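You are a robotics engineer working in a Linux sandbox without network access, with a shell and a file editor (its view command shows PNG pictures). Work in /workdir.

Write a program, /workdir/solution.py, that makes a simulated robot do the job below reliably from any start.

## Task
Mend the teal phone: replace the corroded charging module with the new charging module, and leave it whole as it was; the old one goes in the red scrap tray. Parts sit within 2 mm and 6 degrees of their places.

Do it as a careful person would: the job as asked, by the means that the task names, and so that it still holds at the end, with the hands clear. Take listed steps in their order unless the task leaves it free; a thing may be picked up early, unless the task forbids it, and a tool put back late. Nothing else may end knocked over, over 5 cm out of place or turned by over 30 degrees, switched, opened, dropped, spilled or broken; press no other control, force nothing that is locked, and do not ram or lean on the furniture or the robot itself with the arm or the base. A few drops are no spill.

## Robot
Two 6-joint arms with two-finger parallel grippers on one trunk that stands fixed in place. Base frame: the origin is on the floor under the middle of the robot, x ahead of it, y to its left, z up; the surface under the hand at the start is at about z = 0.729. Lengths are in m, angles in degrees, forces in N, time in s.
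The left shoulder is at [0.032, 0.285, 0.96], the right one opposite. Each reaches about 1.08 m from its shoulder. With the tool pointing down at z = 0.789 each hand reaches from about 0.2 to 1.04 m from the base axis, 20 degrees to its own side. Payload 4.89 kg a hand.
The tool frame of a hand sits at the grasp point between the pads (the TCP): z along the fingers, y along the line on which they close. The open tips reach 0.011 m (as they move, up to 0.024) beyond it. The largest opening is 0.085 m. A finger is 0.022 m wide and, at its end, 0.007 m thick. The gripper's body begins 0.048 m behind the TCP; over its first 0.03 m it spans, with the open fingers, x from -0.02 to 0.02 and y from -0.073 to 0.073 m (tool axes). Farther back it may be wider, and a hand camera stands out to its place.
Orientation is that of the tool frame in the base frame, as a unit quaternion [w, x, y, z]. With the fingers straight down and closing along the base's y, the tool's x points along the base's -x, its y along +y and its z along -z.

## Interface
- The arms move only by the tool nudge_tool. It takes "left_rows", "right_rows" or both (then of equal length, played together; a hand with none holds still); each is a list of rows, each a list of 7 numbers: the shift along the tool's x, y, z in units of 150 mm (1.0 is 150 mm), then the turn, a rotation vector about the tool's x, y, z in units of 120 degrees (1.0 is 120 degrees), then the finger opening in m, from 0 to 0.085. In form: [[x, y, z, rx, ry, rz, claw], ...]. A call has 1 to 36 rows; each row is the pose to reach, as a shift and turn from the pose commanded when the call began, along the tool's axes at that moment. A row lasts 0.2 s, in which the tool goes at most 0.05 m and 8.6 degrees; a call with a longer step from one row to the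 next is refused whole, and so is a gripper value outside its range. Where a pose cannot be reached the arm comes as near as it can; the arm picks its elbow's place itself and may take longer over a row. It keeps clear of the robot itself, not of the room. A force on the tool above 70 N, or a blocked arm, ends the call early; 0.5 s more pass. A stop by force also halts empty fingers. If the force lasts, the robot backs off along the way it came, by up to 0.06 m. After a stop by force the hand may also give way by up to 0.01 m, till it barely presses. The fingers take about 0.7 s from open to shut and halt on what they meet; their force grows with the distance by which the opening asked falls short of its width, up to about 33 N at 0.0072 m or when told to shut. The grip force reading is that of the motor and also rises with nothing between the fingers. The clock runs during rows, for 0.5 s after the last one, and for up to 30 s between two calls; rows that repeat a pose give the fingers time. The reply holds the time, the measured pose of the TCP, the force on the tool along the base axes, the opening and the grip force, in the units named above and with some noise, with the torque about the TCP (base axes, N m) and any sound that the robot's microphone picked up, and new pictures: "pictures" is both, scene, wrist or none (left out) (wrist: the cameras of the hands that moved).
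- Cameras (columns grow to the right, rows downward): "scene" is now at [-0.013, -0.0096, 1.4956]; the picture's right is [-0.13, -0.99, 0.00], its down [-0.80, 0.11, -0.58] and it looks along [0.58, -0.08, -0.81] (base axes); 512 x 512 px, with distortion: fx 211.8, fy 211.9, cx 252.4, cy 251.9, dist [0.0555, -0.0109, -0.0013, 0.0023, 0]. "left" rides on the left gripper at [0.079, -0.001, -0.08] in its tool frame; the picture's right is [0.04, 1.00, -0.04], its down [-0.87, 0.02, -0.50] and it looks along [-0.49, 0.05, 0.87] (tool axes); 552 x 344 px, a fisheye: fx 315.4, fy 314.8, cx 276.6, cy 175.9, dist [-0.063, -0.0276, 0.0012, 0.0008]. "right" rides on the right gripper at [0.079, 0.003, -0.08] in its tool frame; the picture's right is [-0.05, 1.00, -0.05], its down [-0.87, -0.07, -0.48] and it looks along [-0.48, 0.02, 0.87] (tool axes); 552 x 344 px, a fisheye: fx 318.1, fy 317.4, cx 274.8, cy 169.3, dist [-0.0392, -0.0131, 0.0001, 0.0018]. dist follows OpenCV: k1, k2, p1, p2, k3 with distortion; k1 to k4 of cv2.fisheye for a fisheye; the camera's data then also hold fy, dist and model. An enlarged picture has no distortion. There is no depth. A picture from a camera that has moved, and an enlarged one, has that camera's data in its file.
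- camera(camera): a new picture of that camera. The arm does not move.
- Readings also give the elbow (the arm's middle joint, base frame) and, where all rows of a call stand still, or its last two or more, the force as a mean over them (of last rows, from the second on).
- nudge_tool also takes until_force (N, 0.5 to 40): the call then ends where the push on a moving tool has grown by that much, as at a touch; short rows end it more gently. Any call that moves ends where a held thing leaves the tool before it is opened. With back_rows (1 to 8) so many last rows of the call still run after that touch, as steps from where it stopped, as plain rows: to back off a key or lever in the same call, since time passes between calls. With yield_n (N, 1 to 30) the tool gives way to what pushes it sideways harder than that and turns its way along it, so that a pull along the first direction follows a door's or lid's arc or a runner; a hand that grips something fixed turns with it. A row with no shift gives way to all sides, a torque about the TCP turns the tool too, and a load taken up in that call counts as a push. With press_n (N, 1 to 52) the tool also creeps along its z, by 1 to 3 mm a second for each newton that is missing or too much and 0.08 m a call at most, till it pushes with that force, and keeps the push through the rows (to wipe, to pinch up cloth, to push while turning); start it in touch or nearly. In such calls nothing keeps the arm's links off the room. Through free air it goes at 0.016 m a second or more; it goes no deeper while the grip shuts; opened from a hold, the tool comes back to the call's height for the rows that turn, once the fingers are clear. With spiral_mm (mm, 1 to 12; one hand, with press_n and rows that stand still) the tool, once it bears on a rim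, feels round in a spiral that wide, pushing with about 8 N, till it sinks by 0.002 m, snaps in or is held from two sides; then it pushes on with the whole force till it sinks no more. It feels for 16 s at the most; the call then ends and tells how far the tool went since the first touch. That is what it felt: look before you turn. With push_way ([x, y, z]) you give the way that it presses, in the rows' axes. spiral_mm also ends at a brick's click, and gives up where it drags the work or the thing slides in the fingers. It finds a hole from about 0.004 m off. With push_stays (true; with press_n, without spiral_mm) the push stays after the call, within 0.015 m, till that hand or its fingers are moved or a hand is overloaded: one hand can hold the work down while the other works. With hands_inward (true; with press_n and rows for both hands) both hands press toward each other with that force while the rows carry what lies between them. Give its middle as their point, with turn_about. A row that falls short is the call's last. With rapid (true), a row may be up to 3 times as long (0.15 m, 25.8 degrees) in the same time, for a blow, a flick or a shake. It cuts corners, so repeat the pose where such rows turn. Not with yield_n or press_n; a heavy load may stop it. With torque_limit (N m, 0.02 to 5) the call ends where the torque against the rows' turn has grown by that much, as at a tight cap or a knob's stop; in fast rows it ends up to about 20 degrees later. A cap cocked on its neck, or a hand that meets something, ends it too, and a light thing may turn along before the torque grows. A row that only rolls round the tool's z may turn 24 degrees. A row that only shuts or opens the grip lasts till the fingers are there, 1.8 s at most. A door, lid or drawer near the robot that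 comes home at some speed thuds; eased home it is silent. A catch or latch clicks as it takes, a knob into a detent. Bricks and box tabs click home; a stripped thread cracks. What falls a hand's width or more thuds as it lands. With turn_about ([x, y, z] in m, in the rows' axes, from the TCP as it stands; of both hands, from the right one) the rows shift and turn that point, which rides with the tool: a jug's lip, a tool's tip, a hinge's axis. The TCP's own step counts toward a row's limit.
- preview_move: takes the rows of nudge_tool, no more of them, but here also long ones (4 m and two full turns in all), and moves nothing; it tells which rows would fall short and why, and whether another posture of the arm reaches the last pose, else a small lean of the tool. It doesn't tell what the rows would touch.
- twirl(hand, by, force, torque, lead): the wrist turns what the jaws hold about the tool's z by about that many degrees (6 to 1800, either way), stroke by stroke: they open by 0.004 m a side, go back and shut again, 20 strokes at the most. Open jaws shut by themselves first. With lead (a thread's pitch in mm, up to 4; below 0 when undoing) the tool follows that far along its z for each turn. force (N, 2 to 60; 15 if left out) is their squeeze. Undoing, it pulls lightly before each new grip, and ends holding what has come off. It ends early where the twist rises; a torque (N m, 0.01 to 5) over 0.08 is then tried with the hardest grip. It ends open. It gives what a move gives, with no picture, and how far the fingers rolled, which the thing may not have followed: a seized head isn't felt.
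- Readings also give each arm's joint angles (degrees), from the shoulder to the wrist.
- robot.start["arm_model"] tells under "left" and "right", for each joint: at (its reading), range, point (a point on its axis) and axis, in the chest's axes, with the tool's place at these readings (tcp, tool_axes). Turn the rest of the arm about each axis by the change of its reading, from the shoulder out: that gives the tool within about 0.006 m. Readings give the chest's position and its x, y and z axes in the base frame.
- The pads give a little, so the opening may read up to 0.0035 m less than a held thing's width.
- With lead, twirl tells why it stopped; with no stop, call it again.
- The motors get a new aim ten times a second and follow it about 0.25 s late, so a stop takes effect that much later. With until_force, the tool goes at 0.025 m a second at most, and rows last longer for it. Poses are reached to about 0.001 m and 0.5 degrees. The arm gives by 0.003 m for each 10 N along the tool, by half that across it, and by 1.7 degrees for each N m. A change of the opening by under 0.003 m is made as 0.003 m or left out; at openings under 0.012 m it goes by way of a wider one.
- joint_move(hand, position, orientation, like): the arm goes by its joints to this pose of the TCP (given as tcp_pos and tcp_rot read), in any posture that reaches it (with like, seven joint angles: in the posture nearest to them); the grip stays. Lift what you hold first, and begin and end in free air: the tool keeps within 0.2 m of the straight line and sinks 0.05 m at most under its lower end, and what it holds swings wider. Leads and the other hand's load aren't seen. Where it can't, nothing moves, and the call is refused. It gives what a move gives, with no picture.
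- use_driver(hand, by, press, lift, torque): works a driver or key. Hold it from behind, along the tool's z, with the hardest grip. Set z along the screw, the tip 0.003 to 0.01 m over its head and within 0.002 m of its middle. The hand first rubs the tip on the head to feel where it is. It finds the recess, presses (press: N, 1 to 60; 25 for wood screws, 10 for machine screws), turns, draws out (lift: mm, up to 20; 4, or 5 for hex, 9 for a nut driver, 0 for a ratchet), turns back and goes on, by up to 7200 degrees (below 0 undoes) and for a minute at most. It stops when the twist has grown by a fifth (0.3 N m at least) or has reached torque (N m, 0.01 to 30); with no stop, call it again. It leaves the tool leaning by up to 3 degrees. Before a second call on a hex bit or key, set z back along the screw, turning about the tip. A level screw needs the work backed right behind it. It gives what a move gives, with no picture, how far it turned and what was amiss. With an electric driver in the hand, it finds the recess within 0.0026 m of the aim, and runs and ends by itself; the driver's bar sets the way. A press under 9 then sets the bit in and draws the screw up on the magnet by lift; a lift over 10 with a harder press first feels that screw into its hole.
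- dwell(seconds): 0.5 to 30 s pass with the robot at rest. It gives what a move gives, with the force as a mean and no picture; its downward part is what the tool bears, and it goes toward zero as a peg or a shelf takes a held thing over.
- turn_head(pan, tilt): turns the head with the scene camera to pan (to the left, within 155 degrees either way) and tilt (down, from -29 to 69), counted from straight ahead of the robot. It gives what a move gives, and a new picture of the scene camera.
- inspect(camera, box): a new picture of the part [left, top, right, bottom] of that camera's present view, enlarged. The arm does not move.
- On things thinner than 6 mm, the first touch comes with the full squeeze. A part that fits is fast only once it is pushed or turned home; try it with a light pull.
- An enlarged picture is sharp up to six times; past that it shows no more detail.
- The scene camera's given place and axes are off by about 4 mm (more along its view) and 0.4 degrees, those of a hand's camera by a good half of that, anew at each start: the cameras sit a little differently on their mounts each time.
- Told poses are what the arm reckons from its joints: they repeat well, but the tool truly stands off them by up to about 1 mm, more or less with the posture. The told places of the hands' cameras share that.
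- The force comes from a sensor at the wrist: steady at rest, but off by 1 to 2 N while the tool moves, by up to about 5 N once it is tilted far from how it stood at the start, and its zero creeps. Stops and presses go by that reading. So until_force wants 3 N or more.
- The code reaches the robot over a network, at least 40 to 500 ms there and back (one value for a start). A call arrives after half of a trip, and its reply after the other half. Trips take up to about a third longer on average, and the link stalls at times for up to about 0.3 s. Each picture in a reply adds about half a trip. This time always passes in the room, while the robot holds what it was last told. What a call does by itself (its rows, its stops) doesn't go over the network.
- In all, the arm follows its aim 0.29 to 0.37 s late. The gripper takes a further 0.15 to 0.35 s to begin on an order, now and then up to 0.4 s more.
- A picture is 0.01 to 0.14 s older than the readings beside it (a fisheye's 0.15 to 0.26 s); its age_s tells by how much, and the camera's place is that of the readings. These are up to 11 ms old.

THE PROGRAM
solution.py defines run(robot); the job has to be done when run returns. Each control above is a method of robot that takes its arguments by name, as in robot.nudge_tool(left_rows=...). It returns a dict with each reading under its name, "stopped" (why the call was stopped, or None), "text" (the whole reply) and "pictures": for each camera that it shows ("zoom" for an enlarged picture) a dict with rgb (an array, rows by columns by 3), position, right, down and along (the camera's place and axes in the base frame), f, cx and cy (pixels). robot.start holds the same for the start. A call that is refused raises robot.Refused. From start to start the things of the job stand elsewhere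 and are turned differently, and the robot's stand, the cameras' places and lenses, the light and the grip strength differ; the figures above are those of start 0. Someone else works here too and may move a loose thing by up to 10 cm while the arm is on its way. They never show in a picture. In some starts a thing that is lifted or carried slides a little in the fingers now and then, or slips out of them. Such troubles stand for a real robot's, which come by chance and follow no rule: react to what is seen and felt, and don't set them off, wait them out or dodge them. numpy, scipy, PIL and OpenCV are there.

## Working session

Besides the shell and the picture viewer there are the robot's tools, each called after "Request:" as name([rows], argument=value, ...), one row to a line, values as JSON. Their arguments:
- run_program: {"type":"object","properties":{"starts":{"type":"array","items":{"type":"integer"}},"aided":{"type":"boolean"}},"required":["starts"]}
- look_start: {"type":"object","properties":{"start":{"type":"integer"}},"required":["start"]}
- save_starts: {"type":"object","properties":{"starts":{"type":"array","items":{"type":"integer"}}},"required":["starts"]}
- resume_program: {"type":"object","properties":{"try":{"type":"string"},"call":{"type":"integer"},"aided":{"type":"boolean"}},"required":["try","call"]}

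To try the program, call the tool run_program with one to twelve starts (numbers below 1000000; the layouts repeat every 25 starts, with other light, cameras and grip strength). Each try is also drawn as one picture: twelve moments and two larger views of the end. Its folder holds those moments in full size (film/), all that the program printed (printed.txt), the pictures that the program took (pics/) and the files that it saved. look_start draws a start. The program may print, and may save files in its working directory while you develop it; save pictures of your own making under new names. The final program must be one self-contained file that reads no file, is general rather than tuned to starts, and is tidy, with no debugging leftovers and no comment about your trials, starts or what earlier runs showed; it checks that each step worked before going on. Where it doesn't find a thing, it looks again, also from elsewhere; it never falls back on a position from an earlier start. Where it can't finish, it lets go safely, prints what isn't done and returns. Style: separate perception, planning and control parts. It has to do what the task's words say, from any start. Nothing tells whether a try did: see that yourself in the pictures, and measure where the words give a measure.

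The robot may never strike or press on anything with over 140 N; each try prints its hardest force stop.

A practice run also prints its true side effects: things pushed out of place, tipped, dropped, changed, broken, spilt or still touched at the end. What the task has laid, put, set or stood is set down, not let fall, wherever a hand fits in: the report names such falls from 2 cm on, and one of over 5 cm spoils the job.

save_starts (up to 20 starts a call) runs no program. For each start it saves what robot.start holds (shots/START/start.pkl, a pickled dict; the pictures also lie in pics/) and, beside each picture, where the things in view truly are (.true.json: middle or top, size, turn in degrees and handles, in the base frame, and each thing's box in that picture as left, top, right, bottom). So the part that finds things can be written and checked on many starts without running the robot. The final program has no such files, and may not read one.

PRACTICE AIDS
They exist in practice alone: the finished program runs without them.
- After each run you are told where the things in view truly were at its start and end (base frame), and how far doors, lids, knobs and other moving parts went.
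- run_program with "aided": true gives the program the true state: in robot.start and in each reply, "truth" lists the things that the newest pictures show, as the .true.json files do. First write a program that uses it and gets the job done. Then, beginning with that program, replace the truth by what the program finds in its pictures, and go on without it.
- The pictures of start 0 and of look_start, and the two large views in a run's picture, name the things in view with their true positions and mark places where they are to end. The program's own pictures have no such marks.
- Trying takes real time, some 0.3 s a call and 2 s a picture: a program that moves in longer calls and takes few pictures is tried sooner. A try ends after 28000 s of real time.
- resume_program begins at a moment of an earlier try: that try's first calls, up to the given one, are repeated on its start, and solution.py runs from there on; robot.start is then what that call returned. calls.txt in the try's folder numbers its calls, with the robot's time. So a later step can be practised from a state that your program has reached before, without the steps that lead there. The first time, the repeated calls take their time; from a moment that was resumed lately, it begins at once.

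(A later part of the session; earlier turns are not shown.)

View /tmp/o.png

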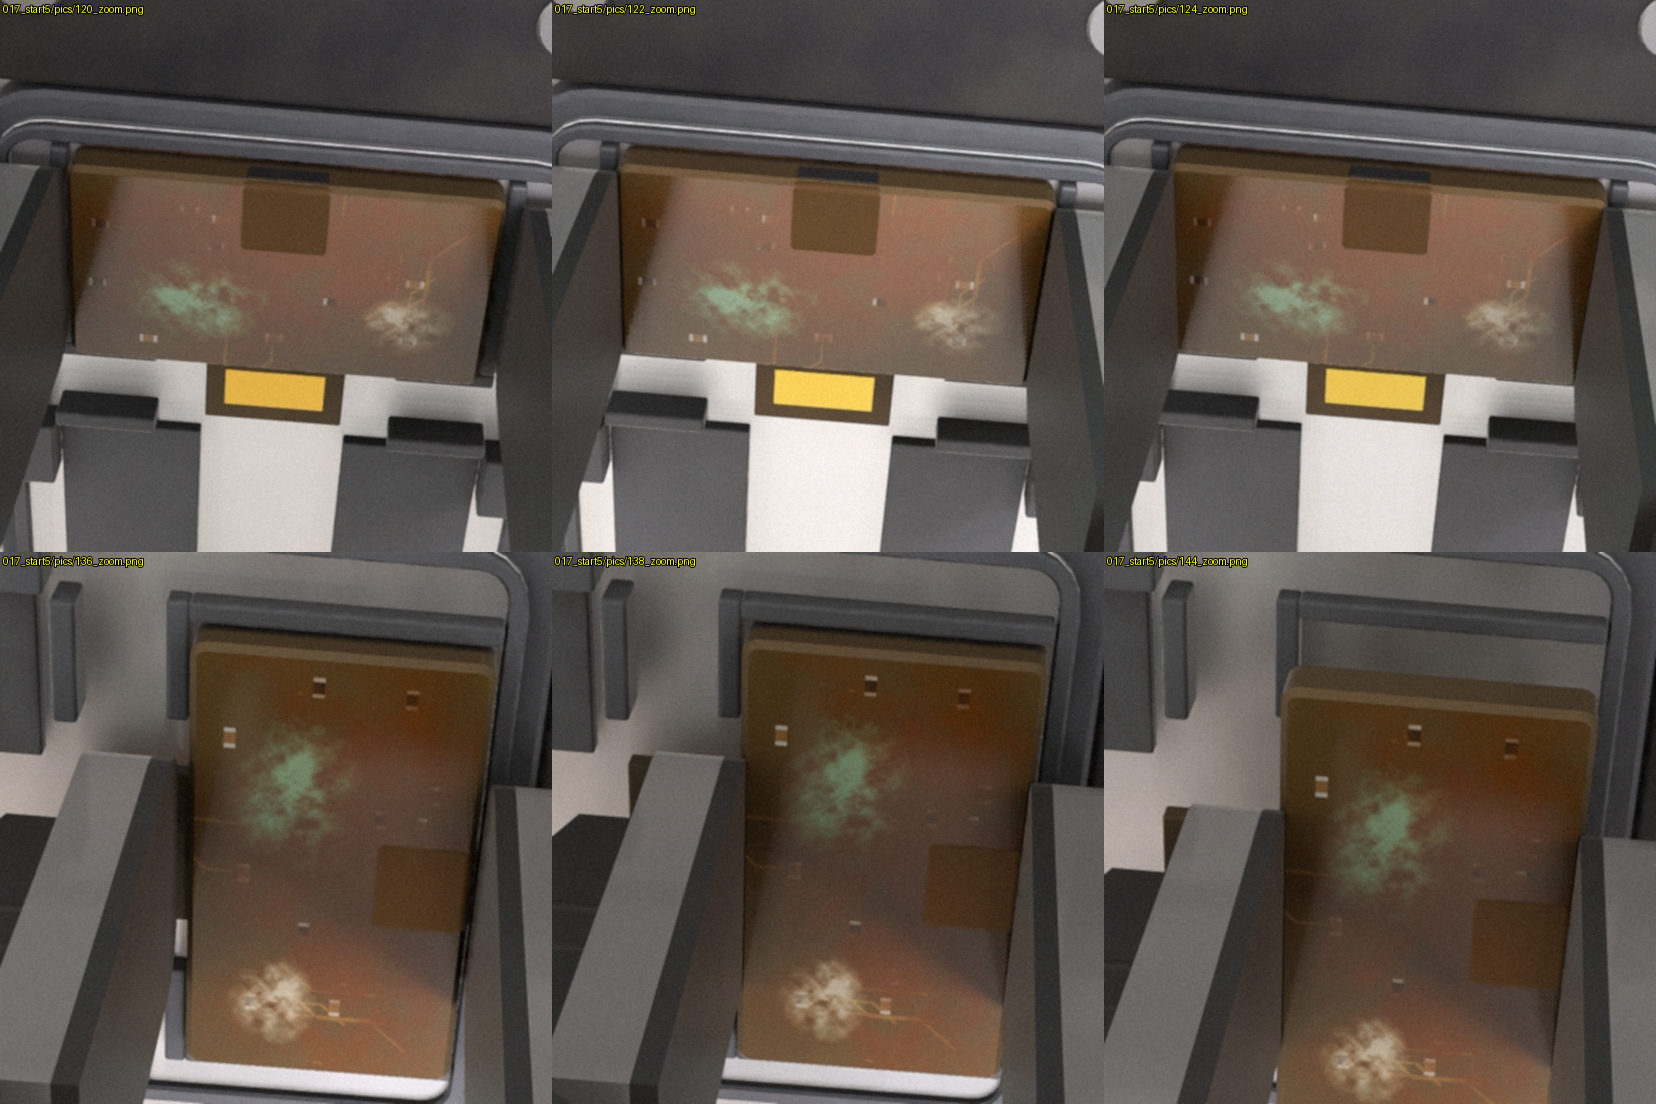

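```bash
cd /workdir && wc -l src/*.py && cat src/1_model.py
```

```text
  273 src/1_model.py
  323 src/2_perception.py
  100 src/3_planning.py
  117 src/4_control.py
  188 src/5_scout.py
  237 src/6_job.py
 1238 total
"""Mend the teal phone: swap its corroded charging module for the new one.

The right hand takes the phone apart from the top (cover, battery, speaker, link strip), lays the parts on the
bench mat, puts the corroded module in the scrap tray and builds the phone up again round the new module.

Sections: geometry, what the things look like, perception, planning, control, the job.
Poses are 4 x 4 matrices in metres. A part's frame lies in the middle of its top face with z up; once the part
is fitted, x points to the phone's camera end. The phone's frame lies amid the holder's four screw heads.
"""
from contextlib import suppress
from dataclasses import dataclass, replace

import cv2
import numpy as np
from scipy import fft
from scipy.optimize import least_squares
from scipy.spatial.transform import Rotation

MM = 1e-3


class Setback(Exception):
    """A step went wrong in a way that another attempt may put right."""


# ======================================================================================================
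# Geometry
# ======================================================================================================

inv = np.linalg.inv


def pose(position=(0, 0, 0), yaw=0.0, pitch=0.0, roll=0.0):
    matrix = np.eye(4)
    matrix[:3, :3] = Rotation.from_euler("ZYX", [yaw, pitch, roll], degrees=True).as_matrix()
    matrix[:3, 3] = position
    return matrix


def twist(vector):
    """The pose of a shift (first three numbers) and a rotation vector (last three)."""
    matrix = np.eye(4)
    matrix[:3, :3] = Rotation.from_rotvec(vector[3:]).as_matrix()
    matrix[:3, 3] = vector[:3]
    return matrix


def untwist(matrix):
    return np.r_[matrix[:3, 3], Rotation.from_matrix(matrix[:3, :3]).as_rotvec()]


def apply(matrix, points):
    return np.asarray(points, float) @ matrix[:3, :3].T + matrix[:3, 3]


def shifted(matrix, by):
    return pose(by) @ matrix


def raised(matrix, by):
    return shifted(matrix, (0, 0, by))


def at_height(matrix, z):
    return raised(matrix, z - matrix[2, 3])


def yaw_of(matrix):
    return np.degrees(np.arctan2(matrix[1, 0] - matrix[0, 1], matrix[0, 0] + matrix[1, 1]))


def tilt_of(matrix):
    return np.degrees(np.arccos(np.clip(matrix[2, 2], -1, 1)))


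def levelled(matrix):
    return pose(matrix[:3, 3], yaw_of(matrix))


def apart(first, second):
    """Level distance between two poses."""
    return np.linalg.norm(first[:2, 3] - second[:2, 3])


def wrap(angle):
    return (angle + 180) % 360 - 180


def square(centre, half):
    """Corners of a level square."""
    return np.asarray(centre) + half * np.array([[1, 1, 0], [1, -1, 0], [-1, -1, 0], [-1, 1, 0]])


def blocked(points, eye, boxes):
    """Which points are hidden from the eye by axis-parallel boxes, each a (low corner, high corner)."""
    hidden = np.zeros(len(points), bool)
    rays = eye - points + 1e-12
    for low, high in boxes:
        first, second = (low - points) / rays, (high - points) / rays
        enter, leave = np.minimum(first, second).max(1), np.maximum(first, second).min(1)
        hidden |= (enter < leave) & (leave > 0) & (enter < 1)
    return hidden


# ======================================================================================================
# What the things look like: millimetres at nominal size; the true size is measured on the holder
# ======================================================================================================

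COLOURS = {
    "teal": (35, 115, 120), "blue": (55, 85, 140), "brown": (115, 85, 62), "orange": (205, 122, 42),
    "yellow": (215, 180, 60), "red": (170, 42, 36), "black": (48, 48, 48), "white": (190, 190, 190),
}


@dataclass(frozen=True)
class Block:
    """A box; one without thickness is a print on a face."""
    colour: str
    centre: tuple
    half: tuple
    top: float = 0.0
    thick: float = 0.0
    radius: float = 0.0             # of the corners, seen from above
    bevel: float = 0.0              # radius of the upper and lower edges
    yaw: float = 0.0
    sides: tuple = (0, 1, 2, 3)     # those that show as an edge: +x, +y, -x, -y


@dataclass(frozen=True)
class Part:
    name: str
    blocks: tuple
    seat: tuple             # x and z of the part's frame in the phone's
    width: float            # between the fingers
    depth: float            # how far below its top the fingertips take it
    grip_x: float = 0.0
    press_opening: float = 0.0      # of the fingers, for pressing it home
    press_yaw: float = 0.0


def module_blocks(board, port):
    return (Block(board, (0, 0), (11.5, 20.9), thick=4.4, radius=1.2, bevel=0.65),
            Block(port, (-7.5, 0), (3.8, 4.15), top=0.15, sides=(0, 1, 3)),
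            Block(board, (16.3, 0), (4.5, 7.25), top=-2.65, thick=1.75, sides=(0, 1, 3)),
            Block("yellow", (16.45, 0), (2.45, 5.3), top=-2.65))


COVER = Part("back cover", (
    Block("teal", (0, 0), (69.0, 31.4), thick=12.2, radius=7.7, bevel=1.0),
    Block("white", (-23.0, -2.1), (11.65, 18.95), yaw=4.0),
), seat=(0, 12.7), width=62.9, depth=9.0)
BATTERY = Part("battery", (
    Block("black", (0, 0), (29.25, 23.0), thick=7.6, radius=1.5, bevel=1.15),
    Block("white", (-7.3, 0), (14.75, 18.9)),
    Block("yellow", (20.35, 0), (2.75, 22.05)),
), seat=(-0.9, 10.2), width=46.0, depth=6.0)
SPEAKER = Part("speaker box", (
    Block("black", (0, 0), (11.2, 26.5), thick=4.4, radius=1.0, bevel=1.05),
    Block("white", (0, -13.6), (7.4, 9.5), radius=5.4),
    Block("black", (0, -25.0), (10.0, 1.3), top=-4.4, thick=4.8, sides=()),
    Block("black", (0, 25.0), (10.0, 1.3), top=-4.4, thick=4.8, sides=()),
), seat=(-52.8, 10.5), width=53.2, depth=6.2)
STRIP = Part("link strip", (
    Block("orange", (0, 0), (30.2, 7.3), top=-6.55, thick=0.9, sides=(1, 3)),
    Block("white", (-34.85, 0), (4.75, 7.35), thick=5.8, bevel=0.5),
    Block("white", (34.85, 0), (4.75, 7.35), thick=5.8, bevel=0.5),
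    Block("white", (-34.85, 0), (3.2, 5.8)),
    Block("white", (34.85, 0), (3.2, 5.8)),
), seat=(-0.9, 9.0), width=14.7, depth=4.2, grip_x=31.0, press_opening=63, press_yaw=90)
OLD_MODULE = Part("corroded module", module_blocks("brown", "brown"), seat=(-52.8, 5.9), width=41.8, depth=3.4)
NEW_MODULE = Part("new module", module_blocks("blue", "white"), seat=(-52.8, 5.9), width=41.8, depth=3.4)

STACK = (STRIP, SPEAKER, BATTERY, COVER)       # what lies over the module, in the order of fitting

SCREWS = np.array([(x * 80.5, y * 25.1, 0) for x in (-1, 1) for y in (-1, 1)])
SCREW_RADIUS = 3.2
HOLDER_PLATE = Block("white", (0, 0), (100.3, 57.5), top=-4.2, thick=16.8, radius=6.0)
CLOSED_PHONE = (
    HOLDER_PLATE,
    Block("black", (-80.4, 0), (10.8, 35.4), thick=4.0),
    Block("black", (80.4, 0), (10.8, 35.4), thick=4.0),
    *(replace(block, top=COVER.seat[1]) for block in COVER.blocks),
)
BOARD_LEVEL = -21.0         # parts board and bench mat, in the phone's frame
MAT_LEVEL = -28.4
TRAY_HALF = (50.0, 40.0)
TRAY_FLOOR = 4.0            # above the board
TRAY_HEIGHT = 20.0
PROUD = 1.2                 # a part that lies in its seat stands so much higher till it is pressed home


class Shape:
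    """Blocks at their true size, as outline points with normals and as coloured points on the top faces."""

    def __init__(self, blocks, scale=1.0):
        unit = scale * MM
        size = max(np.hypot(*np.add(np.abs(block.centre), block.half)) for block in blocks)
        outline = [(owner, *spot) for owner, block in enumerate(blocks) for spot in self._outline(block, size / 16)]
        self.owners, points, self.normals = map(np.array, zip(*outline))
        self.points = points * unit
        self.radius = size * unit
        self.height = max(block.thick - block.top for block in blocks) * unit
        self.thick, self.bevel = np.array([(block.thick, block.bevel) for block in blocks])[self.owners].T * unit
        self.solids = [self._core(block) * unit for block in blocks if block.thick]
        self.faces = [(block.colour, self._face(block, blocks[i + 1:]) * unit) for i, block in enumerate(blocks)]

    @staticmethod
    def _frame(block):
        return pose((*block.centre, block.top), block.yaw)

    @staticmethod
    def _core(block):
        half = np.subtract(block.half, 0.1 + 0.3 * max(block.radius, block.bevel))
        skin = 0.1 + 0.3 * block.bevel
        return np.array([[*(block.centre - half), block.top - block.thick + skin],
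                         [*(block.centre + half), block.top - skin]])

    @classmethod
    def _outline(cls, block, spacing):
        for side in block.sides:
            frame = cls._frame(block) @ pose(yaw=90 * side)
            out, along = block.half[::-1] if side % 2 else block.half
            straight = along - max(block.radius, 1.0)
            spots = [(out, y, 1, 0) for y in np.linspace(-straight, straight, max(3, round(2 * straight / spacing)))]
            if block.radius > 2:
                spots += [(out + block.radius * (np.cos(a) - 1), along + block.radius * (np.sin(a) - 1),
                           np.cos(a), np.sin(a)) for a in np.radians([18, 36, 54, 72])]
            for x, y, *normal in spots:
                yield apply(frame, (x, y, 0)), frame[:3, :2] @ normal

    @classmethod
    def _face(cls, block, above):
        steps = np.linspace(-0.85, 0.85, 9)
        points = apply(cls._frame(block), [(x * block.half[0], y * block.half[1], 0) for x in steps for y in steps])
        for other in above:
            bare = (np.abs(apply(inv(cls._frame(other)), points)[:, :2]) > np.add(other.half, 1.0)).any(1)
            points = points[bare] if bare.any() else points
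        return points

    def surround(self, margin):
        """Points round the shape, about a margin outside it."""
        return self.points + margin * self.normals

    def outline_from(self, eye):
        """The outline points for an eye in the shape's frame, which of them it sees and which lie at a wall's foot."""
        sight = eye - self.points
        lean = np.arctan2((sight * self.normals).sum(1), sight[:, 2])
        foot = (lean > 0) & (self.thick > 0)
        drop = np.where(foot, self.thick - self.bevel, self.bevel) + self.bevel * np.sin(lean)
        points = self.points - self.normals * (self.bevel * (1 - np.cos(lean)))[:, None] - np.outer(drop, (0, 0, 1))
        return points, ~blocked(points, eye, self.solids), foot


MAX_OPENING = 0.085


def finger_reach(opening):
    """How far the fingertips stand beyond the grasp point; the linkage pushes them out as it shuts."""
    return np.interp(opening / MM, [0, 8, 15, 25, 35, 45, 55, 65, 75, 85],
                     [24.0, 24.3, 24.3, 23.9, 23.2, 21.8, 20.1, 17.7, 14.6, 11.0]) * MM


def finger_boxes(opening):
    """Boxes round the pads, links and body of a gripper, in the hand's frame."""
    side, tip = opening / 2 / MM, -finger_reach(opening) / MM
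    boxes = [((-38, -45, 48), (38, 45, 150))]
    for x, near, far, low, high in ((12, side + 0.6, side + 9, tip - 1, tip + 40),
                                    (15, side + 5, side + 24, tip + 14, tip + 60),
                                    (21, side + 5, 75, tip + 36, 90)):
        boxes += [((-x, near, low), (x, far, high)), ((-x, -far, low), (x, -near, high))]
    return np.array(boxes) * MM
```

```bash
cd /workdir && cat src/2_perception.py
```

```text
# ======================================================================================================
# Perception
# ======================================================================================================

def told_pose(picture):
    """A camera's pose as the robot tells it: x right, y down, z along the view."""
    matrix = pose(picture["position"])
    axes = np.column_stack([picture["right"], picture["down"], picture["along"]])
    matrix[:3, :3] = Rotation.from_matrix(axes).as_matrix()
    return matrix


def chroma(rgb):
    logs = np.log(np.asarray(rgb, float) + 12)
    return logs[..., [0, 2]] - logs[..., [1]]


class Camera:
    """Takes enlarged pictures of chosen places. It rides on the given hand, or else stands still."""

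    def __init__(self, robot, name, picture, hand=None):
        self.robot, self.name, self.lens, self.hand = robot, name, picture, hand
        self.mount = inv(hand.pose) @ told_pose(picture) if hand else told_pose(picture)
        self.correction = np.eye(4)
        self.balance = np.ones(3)

    def pixels(self, points):
        """Where points lie in the camera's own, distorted picture."""
        local = apply(inv(self.hand.pose @ self.mount if self.hand else self.mount), points)
        flat = local[:, :2] / np.maximum(local[:, 2:], 1e-3)
        radius = np.linalg.norm(flat, axis=1, keepdims=True) + 1e-9
        k = self.lens.get("dist", (0, 0))
        if self.lens.get("model") == "fisheye":
            angle = np.arctan(radius)
            flat = flat * angle * (1 + k[0] * angle ** 2 + k[1] * angle ** 4) / radius
        else:
            flat = flat * (1 + k[0] * np.minimum(radius, 1.3) ** 2 + k[1] * np.minimum(radius, 1.3) ** 4)
        return flat * self.lens["f"] + (self.lens["cx"], self.lens["cy"])

    def look(self, points):
        size = np.array(self.lens["rgb"].shape[1::-1])
        pixels = self.pixels(points)
        low = np.clip(np.floor(pixels.min(0)), 0, size - 24)
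        high = np.clip(np.ceil(pixels.max(0)), low + 24, size)
        reply = self.robot.inspect(camera=self.name, box=[int(v) for v in (*low, *high)])
        return View(reply["pictures"]["zoom"], self)


class View:
    """An enlarged picture, free of distortion, with the camera's place."""

    def __init__(self, picture, camera):
        self.camera = camera
        self.told = told_pose(picture)
        self.focal, self.centre = picture["f"], np.array([picture["cx"], picture["cy"]])
        self.rgb = cv2.GaussianBlur(np.asarray(picture["rgb"], np.float32), (0, 0), 0.8)
        self.light = np.percentile(self.rgb.mean(2), 80)
        self.fingers = (camera.hand.pose, finger_boxes(camera.hand.width)) if camera.hand else None

    @property
    def pose(self):
        return self.told @ self.camera.correction

    @property
    def eye(self):
        return self.pose[:3, 3]

    def project(self, points, correction=None):
        local = apply(inv(self.pose if correction is None else self.told @ correction), points)
        return local[..., :2] / np.maximum(local[..., 2:], 1e-3) * self.focal + self.centre

    def pixel_size(self, point):
        return apply(inv(self.pose), point)[2] / self.focal

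    def slide(self, point, z):
        """The point at height z that looks the same as the given one."""
        return self.eye + (point - self.eye) * (z - self.eye[2]) / (point[2] - self.eye[2])

    def shows(self, points):
        """Which points lie in the picture and clear of the fingers."""
        pixels = self.project(points)
        seen = ((pixels > 3) & (pixels < np.array(self.rgb.shape[1::-1]) - 4)).all(-1)
        if self.fingers:
            to_hand = inv(self.fingers[0])
            seen &= ~blocked(apply(to_hand, points), apply(to_hand, self.eye), self.fingers[1])
        return seen

    def colours(self, points):
        """The colours seen at a two-dimensional array of points."""
        pixels = self.project(points).astype(np.float32)
        seen = cv2.remap(self.rgb, pixels[..., 0], pixels[..., 1], cv2.INTER_LINEAR, borderMode=cv2.BORDER_REPLICATE)
        return seen * self.camera.balance

    def plan(self, centre, half, step):
        """A level grid of points (rows along x, columns along y) and the colours seen on it."""
        offsets = np.arange(-round(half / step), round(half / step) + 1) * step
        points = np.stack(np.meshgrid(offsets, offsets, [0.0], indexing="ij"), -1)[:, :, 0] + centre
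        return points, self.colours(points)

    def likeness(self, rgb, colour):
        """From 0 to 1, how well colours of this picture pass for a named one, be it paler or deeper."""
        seen, wanted = chroma(rgb), chroma(COLOURS[colour])
        strength = np.clip(seen @ wanted / (wanted @ wanted + 1e-9), 0.6, 1.8)
        miss = np.linalg.norm(seen - strength[..., None] * wanted, axis=-1) / (0.17 + 0.12 * np.linalg.norm(wanted))
        shade = np.log((rgb.mean(-1) + 12) / (self.light + 12))
        darkest, lightest = {"black": (-9, -0.65), "white": (-0.45, 9), "brown": (-1.3, -0.2)}.get(colour, (-1.6, 9))
        return np.exp(-0.5 * (miss ** 2 + ((shade - np.clip(shade, darkest, lightest)) / 0.2) ** 2))

    def colour_match(self, shape, place):
        """How well the picture bears a shape's colours where it would lie."""
        marks = [self.likeness(self.colours(apply(place, points)[None])[0], colour).mean()
                 for colour, points in shape.faces]
        return np.sqrt(marks[0] * np.mean(marks))


@dataclass
class Sighting:
    pose: np.ndarray
    score: float


def best(sightings):
    return max(sightings, key=lambda sighting: sighting.score)


def edge_directions(rgb):
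    """Edge strength (0 to 1) and doubled edge angle at each pixel, as complex numbers."""
    smooth = cv2.GaussianBlur(np.log(rgb + 25).astype(np.float32), (0, 0), 1.1)
    along_x, along_y = np.gradient(smooth, axis=(0, 1))
    field = ((along_x + 1j * along_y) ** 2).sum(2)
    return field / ((along_x ** 2 + along_y ** 2).sum(2) + 0.04 ** 2)


def search(view, shape, centre, half, yaws=range(-180, 180, 5)):
    """The likeliest level pose of a shape within a square of a picture, by its outline and its colours."""
    step = shape.radius / 32
    margin = 44
    grid, rgb = view.plan(centre, half + margin * step, step)
    field = edge_directions(rgb) * view.shows(grid.reshape(-1, 3)).reshape(grid.shape[:2])
    size = [fft.next_fast_len(n) for n in field.shape]
    spectrum = fft.fft2(field.astype(np.complex64), size)
    candidates = []
    for yaw in yaws:
        place = pose(centre, yaw)
        points, seen, _ = shape.outline_from(apply(inv(place), view.eye))
        flat = np.array([view.slide(point, centre[2]) for point in apply(place, points[seen])]) - centre
        cells = np.round(flat[:, :2] / step).astype(int) % size
        normals = shape.normals[seen] @ place[:3, :3].T
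        template = np.zeros(size, np.complex64)
        np.add.at(template, tuple(cells.T), (normals[:, 0] + 1j * normals[:, 1]) ** 2 / len(normals))
        scores = fft.ifft2(spectrum * fft.fft2(template).conj()).real
        scores = scores[margin:len(grid) - margin, margin:len(grid) - margin]
        for _ in range(4):
            row, column = np.unravel_index(scores.argmax(), scores.shape)
            candidates.append((scores[row, column], grid[row + margin, column + margin], yaw))
            scores[max(row - 8, 0):row + 9, max(column - 8, 0):column + 9] = 0
    found = Sighting(pose(centre), 0.0)
    for outline_score, position, yaw in sorted(candidates, key=lambda candidate: -candidate[0]):
        if outline_score <= found.score:
            break
        place = pose(position, yaw)
        found = best([found, Sighting(place, outline_score * view.colour_match(shape, place))])
    return found


def resemblance(first, second):
    """From 0 to 1, how well two colours of one picture pass for the same surface."""
    shade = np.log((first.mean(-1) + 12) / (second.mean(-1) + 12))
    return np.exp(-0.5 * (np.sum((chroma(first) - chroma(second)) ** 2, -1) / 0.18 ** 2 + shade ** 2 / 0.35 ** 2))


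def trace_edges(view, points, normals, along, span, inside):
    """For each point, how far along its normal a face of the inside colour ends, and whether it clearly does."""
    step, flank = 0.7 * view.pixel_size(points.mean(0)), 5
    count = max(4, int(np.ceil(span / step)))
    offsets = np.arange(-count - flank, count + flank + 1) * step
    lines = points[:, None] + normals[:, None] * offsets[:, None]
    profile = np.mean([view.colours(lines + along[:, None] * k * step) for k in (-4, -2, 0, 2, 4)], 0)
    slope = 2 * np.linalg.norm(np.gradient(np.sqrt(profile + 4), axis=1), axis=2)[:, flank:-flank]
    within = resemblance(profile, inside[:, None])
    ends = 0.1 + within[:, :-2 * flank] * (1 - 0.6 * within[:, 2 * flank:])
    offsets = offsets[flank:-flank]
    crest = np.zeros_like(slope, bool)
    crest[:, 1:-1] = (slope[:, 1:-1] > slope[:, :-2]) & (slope[:, 1:-1] >= slope[:, 2:])
    merit = crest * slope ** 2 / (slope ** 2 + 0.5 ** 2) * ends * np.exp(-0.7 * (offsets / offsets[-1]) ** 2)
    peak = np.clip(merit.argmax(1), 1, 2 * count - 1)
    before, top, after = (slope[np.arange(len(points)), peak + k] for k in (-1, 0, 1))
    fraction = np.clip(0.5 * (after - before) / np.maximum(2 * top - before - after, 1e-6), -0.5, 0.5)
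    return offsets[peak] + fraction * step, crest.any(1) & (top > 0.25)


def sight_planes(view, shape, place, span, sunk):
    """Outline points of a shape, each with the plane through the eye and the edge seen near it.

    Also returns how many points were looked for. The wall feet of a sunk shape are taken to be hidden.
    """
    local, seen, foot = shape.outline_from(apply(inv(place), view.eye))
    usable = seen & view.shows(apply(place, local)) & ~(foot & sunk)
    if not usable.any():
        return np.zeros((0, 3)), np.zeros((0, 4)), 0
    faces = np.array([np.median(view.colours(apply(place, face)[None])[0], 0) for _, face in shape.faces])
    walls = view.colours(apply(place, local + np.outer(0.4 * shape.thick, (0, 0, 1)))[None])[0]
    inside = np.where(foot[:, None], walls, faces[shape.owners])[usable]
    points, normals = apply(place, local[usable]), shape.normals[usable] @ place[:3, :3].T
    along = np.cross(normals, place[:3, 2])
    offsets, clear = trace_edges(view, points, normals, along, span, inside)
    planes = np.cross(points + normals * offsets[:, None] - view.eye, along)[clear]
    planes /= np.linalg.norm(planes, axis=1, keepdims=True)
    return local[usable][clear], np.column_stack([planes, planes @ view.eye]), usable.sum()


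def fit(views, shape, guess, freedom, sunk=False, spans=(2.5, 1.5, 0.9, 0.6)):
    """Draw a shape's outline onto the edges in some pictures.

    freedom is how far the guess may be off, in its own frame: three shifts (mm) and three turns (degrees).
    The score is the share of the outline that was found, times the match of the colours.
    """
    unit = np.r_[np.multiply(freedom[:3], MM), np.radians(freedom[3:])]
    change, place = np.zeros(6), guess
    for span in spans:
        anchors, planes, sought = zip(*(sight_planes(view, shape, place, span * MM, sunk) for view in views))
        anchors, planes = np.vstack(anchors), np.vstack(planes)
        if len(anchors) < 15:
            return Sighting(guess, 0.0)
        for _ in range(7):
            miss = ((apply(place, anchors) * planes[:, :3]).sum(1) - planes[:, 3]) / MM
            across = planes[:, :3] @ place[:3, :3]
            slopes = np.column_stack([across, np.cross(anchors, across)]) * unit / MM
            weighted = slopes.T / (1 + (miss / (0.3 * span)) ** 2) / (0.5 * span) ** 2
            change = change - np.linalg.solve(weighted @ slopes + np.eye(6), weighted @ miss + change)
            place = guess @ twist(change * unit)
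    found = np.sum(np.abs(miss) < 0.35) / sum(sought)
    return Sighting(place, found * np.sqrt(max(view.colour_match(shape, place) for view in views)))


def recognise(view, shape, near, half, levels):
    """The likeliest pose of a shape that lies within a square round a point, at about one of some heights."""
    starts = [search(view, shape, view.slide(near, z), half).pose for z in levels]
    return best(fit([view], shape, start, (6, 6, 10, 10, 10, 6)) for start in starts)


def find_screw(view, near, half):
    """The pixel of the bright screw head on a black clamp that lies near a point, or None."""
    step, radius = 0.25 * MM, SCREW_RADIUS * MM
    grid, rgb = view.plan(near, half + 2 * radius, step)
    reach = round(2 * radius / step)
    disc = (np.hypot(*np.mgrid[-reach:reach + 1, -reach:reach + 1]) * step < radius).astype(np.float32)
    scores = cv2.matchTemplate(np.log(rgb.mean(2) + 12).astype(np.float32), disc, cv2.TM_CCOEFF_NORMED)
    row, column = np.unravel_index(scores.argmax(), scores.shape)
    if scores[row, column] < 0.7:
        return None
    centre = grid[row + reach, column + reach]
    angles = np.linspace(0, 2 * np.pi, 32, endpoint=False)
    normals = np.column_stack([np.cos(angles), np.sin(angles), 0 * angles])
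    terms = np.column_stack([normals[:, :2], np.ones(len(angles))])
    for span in (1.2 * MM, 0.7 * MM):
        rim = centre + radius * normals
        offsets, clear = trace_edges(view, rim, normals, np.cross(normals, (0, 0, 1)), span, view.colours([[centre]])[0])
        if not (clear & view.shows(rim)).all():
            return None
        solution = np.linalg.lstsq(terms, offsets, rcond=None)[0]
        centre, radius = centre + (*solution[:2], 0), radius + solution[2]
    return view.project(centre) if np.std(offsets - terms @ solution) < 0.09 * MM else None


def survey_holder(marks, guess):
    """The phone's pose and size and the hand camera's true seat, from (view, screw, pixel) marks.

    Also returns the typical miss, in mm.
    """
    unit = np.array([0.02, 0.02, 0.02, 10, 0.04, *[2 * MM] * 3, *np.radians([0.3] * 3)])

    def unpack(values):
        values = values * unit
        return guess @ pose(values[:3], values[3]), 1 + values[4], twist(values[5:])

    def misses(values):
        phone, scale, correction = unpack(values)
        return np.concatenate([(view.project(apply(phone, screw * scale * MM), correction) - pixel)
                               * view.pixel_size(phone[:3, 3]) / MM for view, screw, pixel in marks])

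    solution = least_squares(lambda values: np.r_[misses(values) / 0.1, values], np.zeros(len(unit)), loss="soft_l1",
                             f_scale=2.0).x
    return (*unpack(solution), np.median(np.abs(misses(solution))))


def balance_white(view, phone):
    """Set a camera's colour balance by the bare sides of the grey holder and the board beside it."""
    points = [(x, y, z) for x in range(-60, 61, 10) for y, z in ((-75, -21), (-48, -4), (48, -4), (75, -21))]
    view.camera.balance = np.ones(3)
    rgb = view.colours(apply(phone, np.array(points) * MM)[None])[0] + 1
    view.camera.balance = 1 / np.clip(np.median(rgb / rgb.mean(1, keepdims=True), axis=0), 0.75, 1.3)


def find_tray(view, centre, half):
    """The red tray (x along its length) within a square at half its height; the score is the share seen."""
    step = 2 * MM
    grid, rgb = view.plan(centre, half, step)
    tint = chroma(rgb)
    red = ((tint[..., 0] > 0.4) & (tint[..., 1] > -0.6 * tint[..., 0])).astype(np.float32)
    red = cv2.morphologyEx(red, cv2.MORPH_CLOSE, np.ones((5, 5), np.uint8))
    evidence = (2 * red - 1) * view.shows(grid.reshape(-1, 3)).reshape(red.shape)
    offsets = np.stack([*np.mgrid[-40:41, -40:41], np.zeros((81, 81))], -1) * step
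    sightings = []
    for yaw in range(-90, 90, 5):
        inside = (np.abs(apply(pose(yaw=-yaw), offsets))[..., :2] < np.multiply(TRAY_HALF, MM)).all(2)
        kernel = cv2.GaussianBlur((inside / inside.sum()).astype(np.float32), (0, 0), 2)
        scores = cv2.filter2D(evidence, -1, kernel, borderType=cv2.BORDER_CONSTANT)
        sightings.append(Sighting(pose(grid[np.unravel_index(scores.argmax(), scores.shape)], yaw), scores.max()))
    return best(sightings)


def find_free_mat(view, centre, half):
    """A grid on the bench, and how far each of its points lies from anything that is not bare green mat."""
    step = 3 * MM
    grid, rgb = view.plan(centre, half, step)
    tint = chroma(cv2.GaussianBlur(rgb, (0, 0), 1.0))
    green = (tint.sum(2) < -0.2) & (tint[..., 0] < -0.1) & (np.abs(edge_directions(rgb)) < 0.8)
    green &= view.shows(grid.reshape(-1, 3)).reshape(green.shape)
    room = cv2.distanceTransform(np.pad(green, 1).astype(np.uint8), cv2.DIST_L2, 5)[1:-1, 1:-1]
    return grid.reshape(-1, 3), room.ravel() * step
```

```bash
cd /workdir && cat src/3_planning.py src/4_control.py
```

```text
# ======================================================================================================
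# Planning
# ======================================================================================================

class Bench:
    """What is known about the work place, and the hand poses that follow from it."""

    def __init__(self, phone, scale):
        self.phone, self.scale, self.unit = phone, scale, scale * MM
        self.shapes = {part: Shape(part.blocks, scale) for part in (*STACK, OLD_MODULE, NEW_MODULE)}
        self.fitted = {*STACK, OLD_MODULE}
        self.places = {part: self.seat(part) for part in self.fitted}
        self.tray = self.mat_points = self.mat_room = None

    def level(self, height):
        """The z of a nominal height in the phone's frame."""
        return self.phone[2, 3] + height * self.unit

    def seat(self, part):
        return self.phone @ pose(np.array([part.seat[0], 0, part.seat[1]]) * self.unit)

    def lies_in_seat(self, part, place, proud=PROUD + 1.0):
        """Whether both ends of a part are over its seat, and no higher than given (mm)."""
        length = np.abs(self.shapes[part].points[:, :2]).max(0)
        ends = np.array([[length[0], 0, 0], [-length[0], 0, 0], [0, length[1], 0], [0, -length[1], 0]])
        off = (apply(inv(self.seat(part)) @ place, ends) - ends) / MM
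        return np.abs(off[:, :2]).max() < 1.3 and off[:, 2].mean() < proud and off[:, 2].max() < proud + 0.8

    def width(self, part):
        return part.width * self.unit

    def grasp(self, part, place):
        """The hand's pose that holds a part at a place."""
        return place @ pose((part.grip_x * self.unit, 0, finger_reach(self.width(part)) - part.depth * self.unit))

    def hover(self, part, place, height):
        """An upright hand pose over the grasp, no lower than clears everything on the bench."""
        above = raised(levelled(self.grasp(part, place)), height)
        return at_height(above, max(above[2, 3], self.travel_level))

    @property
    def travel_level(self):
        return self.level(COVER.seat[1] + 8) + finger_reach(0)

    def carry_level(self, part):
        """The z at which a carried part's top goes: low, but with its underside above the open phone."""
        return self.level(SPEAKER.seat[1] + 5) + self.shapes[part].height

    def resting_levels(self, part):
        """The heights at which the top of a loose part may lie."""
        return [self.level(height) + self.shapes[part].height
                for height in (MAT_LEVEL, BOARD_LEVEL + 4, HOLDER_PLATE.top, OLD_MODULE.seat[1])]

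    def room_beside(self, place, radius):
        return np.linalg.norm(self.mat_points[:, :2] - place[:2, 3], axis=1) - radius

    def keep_off(self, place):
        """Note that something lies on the mat at a place."""
        self.mat_room = np.minimum(self.mat_room, self.room_beside(place, 0.04))

    def parking(self, part, shoulder, yaw):
        """A place on the bare mat, near the phone and clear of the other parts."""
        points = self.mat_points
        needed = max(self.shapes[part].radius + 0.008, self.width(part) / 2 + 0.025)
        room = np.min([self.mat_room] + [self.room_beside(place, self.shapes[other].radius + 0.02)
                                         for other, place in self.places.items() if other != part], axis=0)
        stretch = np.linalg.norm(points[:, :2] - shoulder[:2], axis=1)
        cost = np.linalg.norm(points[:, :2] - self.phone[:2, 3], axis=1) + 0.2 * stretch
        usable = (room > needed) & (stretch > 0.35) & (stretch < 0.82) & (points[:, 0] < self.phone[0, 3])
        if not usable.any():
            raise Setback(f"no free place on the mat for the {part.name}")
        x, y, _ = points[usable][cost[usable].argmin()]
        return pose((x, y, self.level(MAT_LEVEL) + self.shapes[part].height), yaw_of(self.phone) + yaw)

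    def scrap_place(self):
        """Where the old module goes in the tray, with the fingers opening along the tray's length."""
        yaw = wrap(2 * (yaw_of(self.tray) + 90)) / 2
        z = self.level(BOARD_LEVEL + TRAY_FLOOR) + self.shapes[OLD_MODULE].height
        return pose((*self.tray[:2, 3], z), yaw)

    def at_tray_height(self, place):
        return self.level(MAT_LEVEL + TRAY_FLOOR) < place[2, 3] < self.level(BOARD_LEVEL + TRAY_HEIGHT)

    def within_tray(self, place):
        offset = np.abs(inv(self.tray) @ place)[:2, 3] / MM
        return (offset < np.subtract(TRAY_HALF, 12)).all()


# Hand poses in the phone's frame that show the holder's screws from several sides.
SURVEY_STATIONS = (pose((0.035, 0, 0.125), pitch=-18), pose((0, 0.025, 0.105), yaw=70), pose((-0.055, 0, 0.060)),
                   pose((0, -0.025, 0.105), yaw=-70), pose((0.100, 0, 0.065)))


def interpolate(start, goal, pace):
    """Poses along a straight move, none farther from the last than a row allows."""
    change = untwist(inv(start) @ goal)
    count = int(np.ceil(max(np.linalg.norm(change[:3]) / pace, np.degrees(np.linalg.norm(change[3:])) / 8, 1) - 1e-6))
    return [start @ twist(change * (i + 1) / count) for i in range(count)]


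# ======================================================================================================
# Control
# ======================================================================================================

class Hand:
    """One arm and its gripper. Poses are of the grasp point: x away from the hand camera, z up the fingers."""

    TOOL_AXES = np.diag([-1.0, 1.0, -1.0, 1.0])
    TOUCH = 3.5                 # N
    SIDE_GIVE = 0.15 * MM       # per newton
    WRIST_RANGE = 160           # degrees either way

    def __init__(self, robot, side):
        self.robot, self.side = robot, side
        self.sounds = ""
        self.loaded = False
        self._read(robot.start)
        self.aim = self.pose
        self.opening = min(self.width, MAX_OPENING)
        self.shoulder = np.add(robot.start["chest position"], robot.start["arm_model"][side]["point"][0])

    def _read(self, reply):
        w, x, y, z = reply[f"{self.side}_tcp_rot"]
        tool = twist(np.r_[reply[f"{self.side}_tcp_pos"], Rotation.from_quat([x, y, z, w]).as_rotvec()])
        self.pose = tool @ self.TOOL_AXES
        self.width = reply[f"{self.side}_gripper_width"]
        self.force = np.array(reply[f"{self.side}_wrist_force"])
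        self.sounds += " ".join(line for line in reply["text"].splitlines() if line.startswith("heard"))

    def _play(self, poses, **options):
        """Send poses as rows; returns why the arm stopped early, or None."""
        for first in range(0, len(poses), 36):
            batch, start = poses[first:first + 36], self.aim
            changes = [untwist(self.TOOL_AXES @ inv(start) @ goal @ self.TOOL_AXES) for goal in batch]
            rows = [np.r_[change[:3] / 0.15, np.degrees(change[3:]) / 120, self.opening].tolist() for change in changes]
            try:
                reply = self.robot.nudge_tool(**{f"{self.side}_rows": rows}, **options)
            except self.robot.Refused as refusal:
                raise Setback(f"a move was refused: {refusal}") from refusal
            self._read(reply)
            self.aim = batch[-1]
            if reply["stopped"]:
                self.aim = self.pose
                if "row's line" in reply["stopped"]:
                    way = batch[-1][:3, 3] - start[:3, 3]
                    self.aim = shifted(start, way * ((self.pose - start)[:3, 3] @ way) / (way @ way + 1e-12))
                return reply["stopped"]
        return None

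    def move(self, *goals, pace=0.03, settle=1):
        poses = []
        for start, goal in zip((self.aim, *goals), goals):
            poses += interpolate(start, goal, pace)
        stopped = self._play(poses + poses[-1:] * settle)
        if stopped and "left the tool" in stopped and not self.loaded:
            # Empty fingers that spring back after a hard push feel to the robot like a lost load.
            stopped = self._play(interpolate(self.aim, goals[0], pace))
            if not stopped and goals[1:]:
                self.move(*goals[1:], pace=pace, settle=settle)
        if stopped:
            raise Setback(stopped)

    def feel(self, goal, pace=1.0 * MM):
        """Creep toward a pose; returns whether something was touched on the way."""
        stopped = self._play(interpolate(self.aim, goal, pace) + [goal], until_force=self.TOUCH)
        if stopped and "as was asked" not in stopped:
            raise Setback(stopped)
        return bool(stopped)

    def wrist_turn(self, goal):
        """How far from the middle of its range the wrist stands at a pose."""
        x, y, _ = goal[:3, 3] - self.shoulder
        return wrap(yaw_of(goal) - np.degrees(np.arctan2(y, x) - np.arcsin(min(0.133 / np.hypot(x, y), 1))))

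    def can_turn_to(self, goal):
        return abs(self.wrist_turn(goal)) < self.WRIST_RANGE

    def travel(self, goal, level, opening=None, pace=0.03):
        """Rise to a level, cross over with the wrist turning the way that is open to it, and go to the goal."""
        level = max(level, min(self.aim[2, 3], goal[2, 3]))
        start, end = (at_height(place, max(level, place[2, 3])) for place in (self.aim, goal))
        if opening is not None:
            if self.aim[2, 3] < level - 2 * MM:
                self.move(start, settle=0)
            self.opening = min(opening, MAX_OPENING)
        way = [start, end, goal]
        turn = self.wrist_turn(end) - self.wrist_turn(start)
        if abs(turn) > 120:
            way.insert(1, pose((start[:3, 3] + end[:3, 3]) / 2, yaw_of(start) + turn / 2))
        self.move(*way, pace=pace, settle=1 if abs(self.opening - self.width) < 0.01 else 4)

    def set_fingers(self, opening):
        self.opening = float(np.clip(opening, 0, MAX_OPENING))
        self.move(self.aim, settle=2)

    @property
    def squeezes(self):
        return self.width > self.opening + 1.5 * MM

    def holds(self, width):
        return self.squeezes and abs(self.width - width) < 2 * MM

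    @property
    def tip_level(self):
        return self.pose[2, 3] - finger_reach(self.width)

    def press(self, most):
        """Push straight down ever harder, from a touch, till something snaps or the force is reached."""
        start, rest = self.aim, self.force
        for _ in range(14):
            push = self.force - rest
            if "snap" in self.sounds or push[2] > most:
                break
            self.move(shifted(self.aim, (*push[:2] * self.SIDE_GIVE, -2.0 * MM)), pace=2.0 * MM)
        self.move(raised(start, 2 * MM), pace=3 * MM)
```

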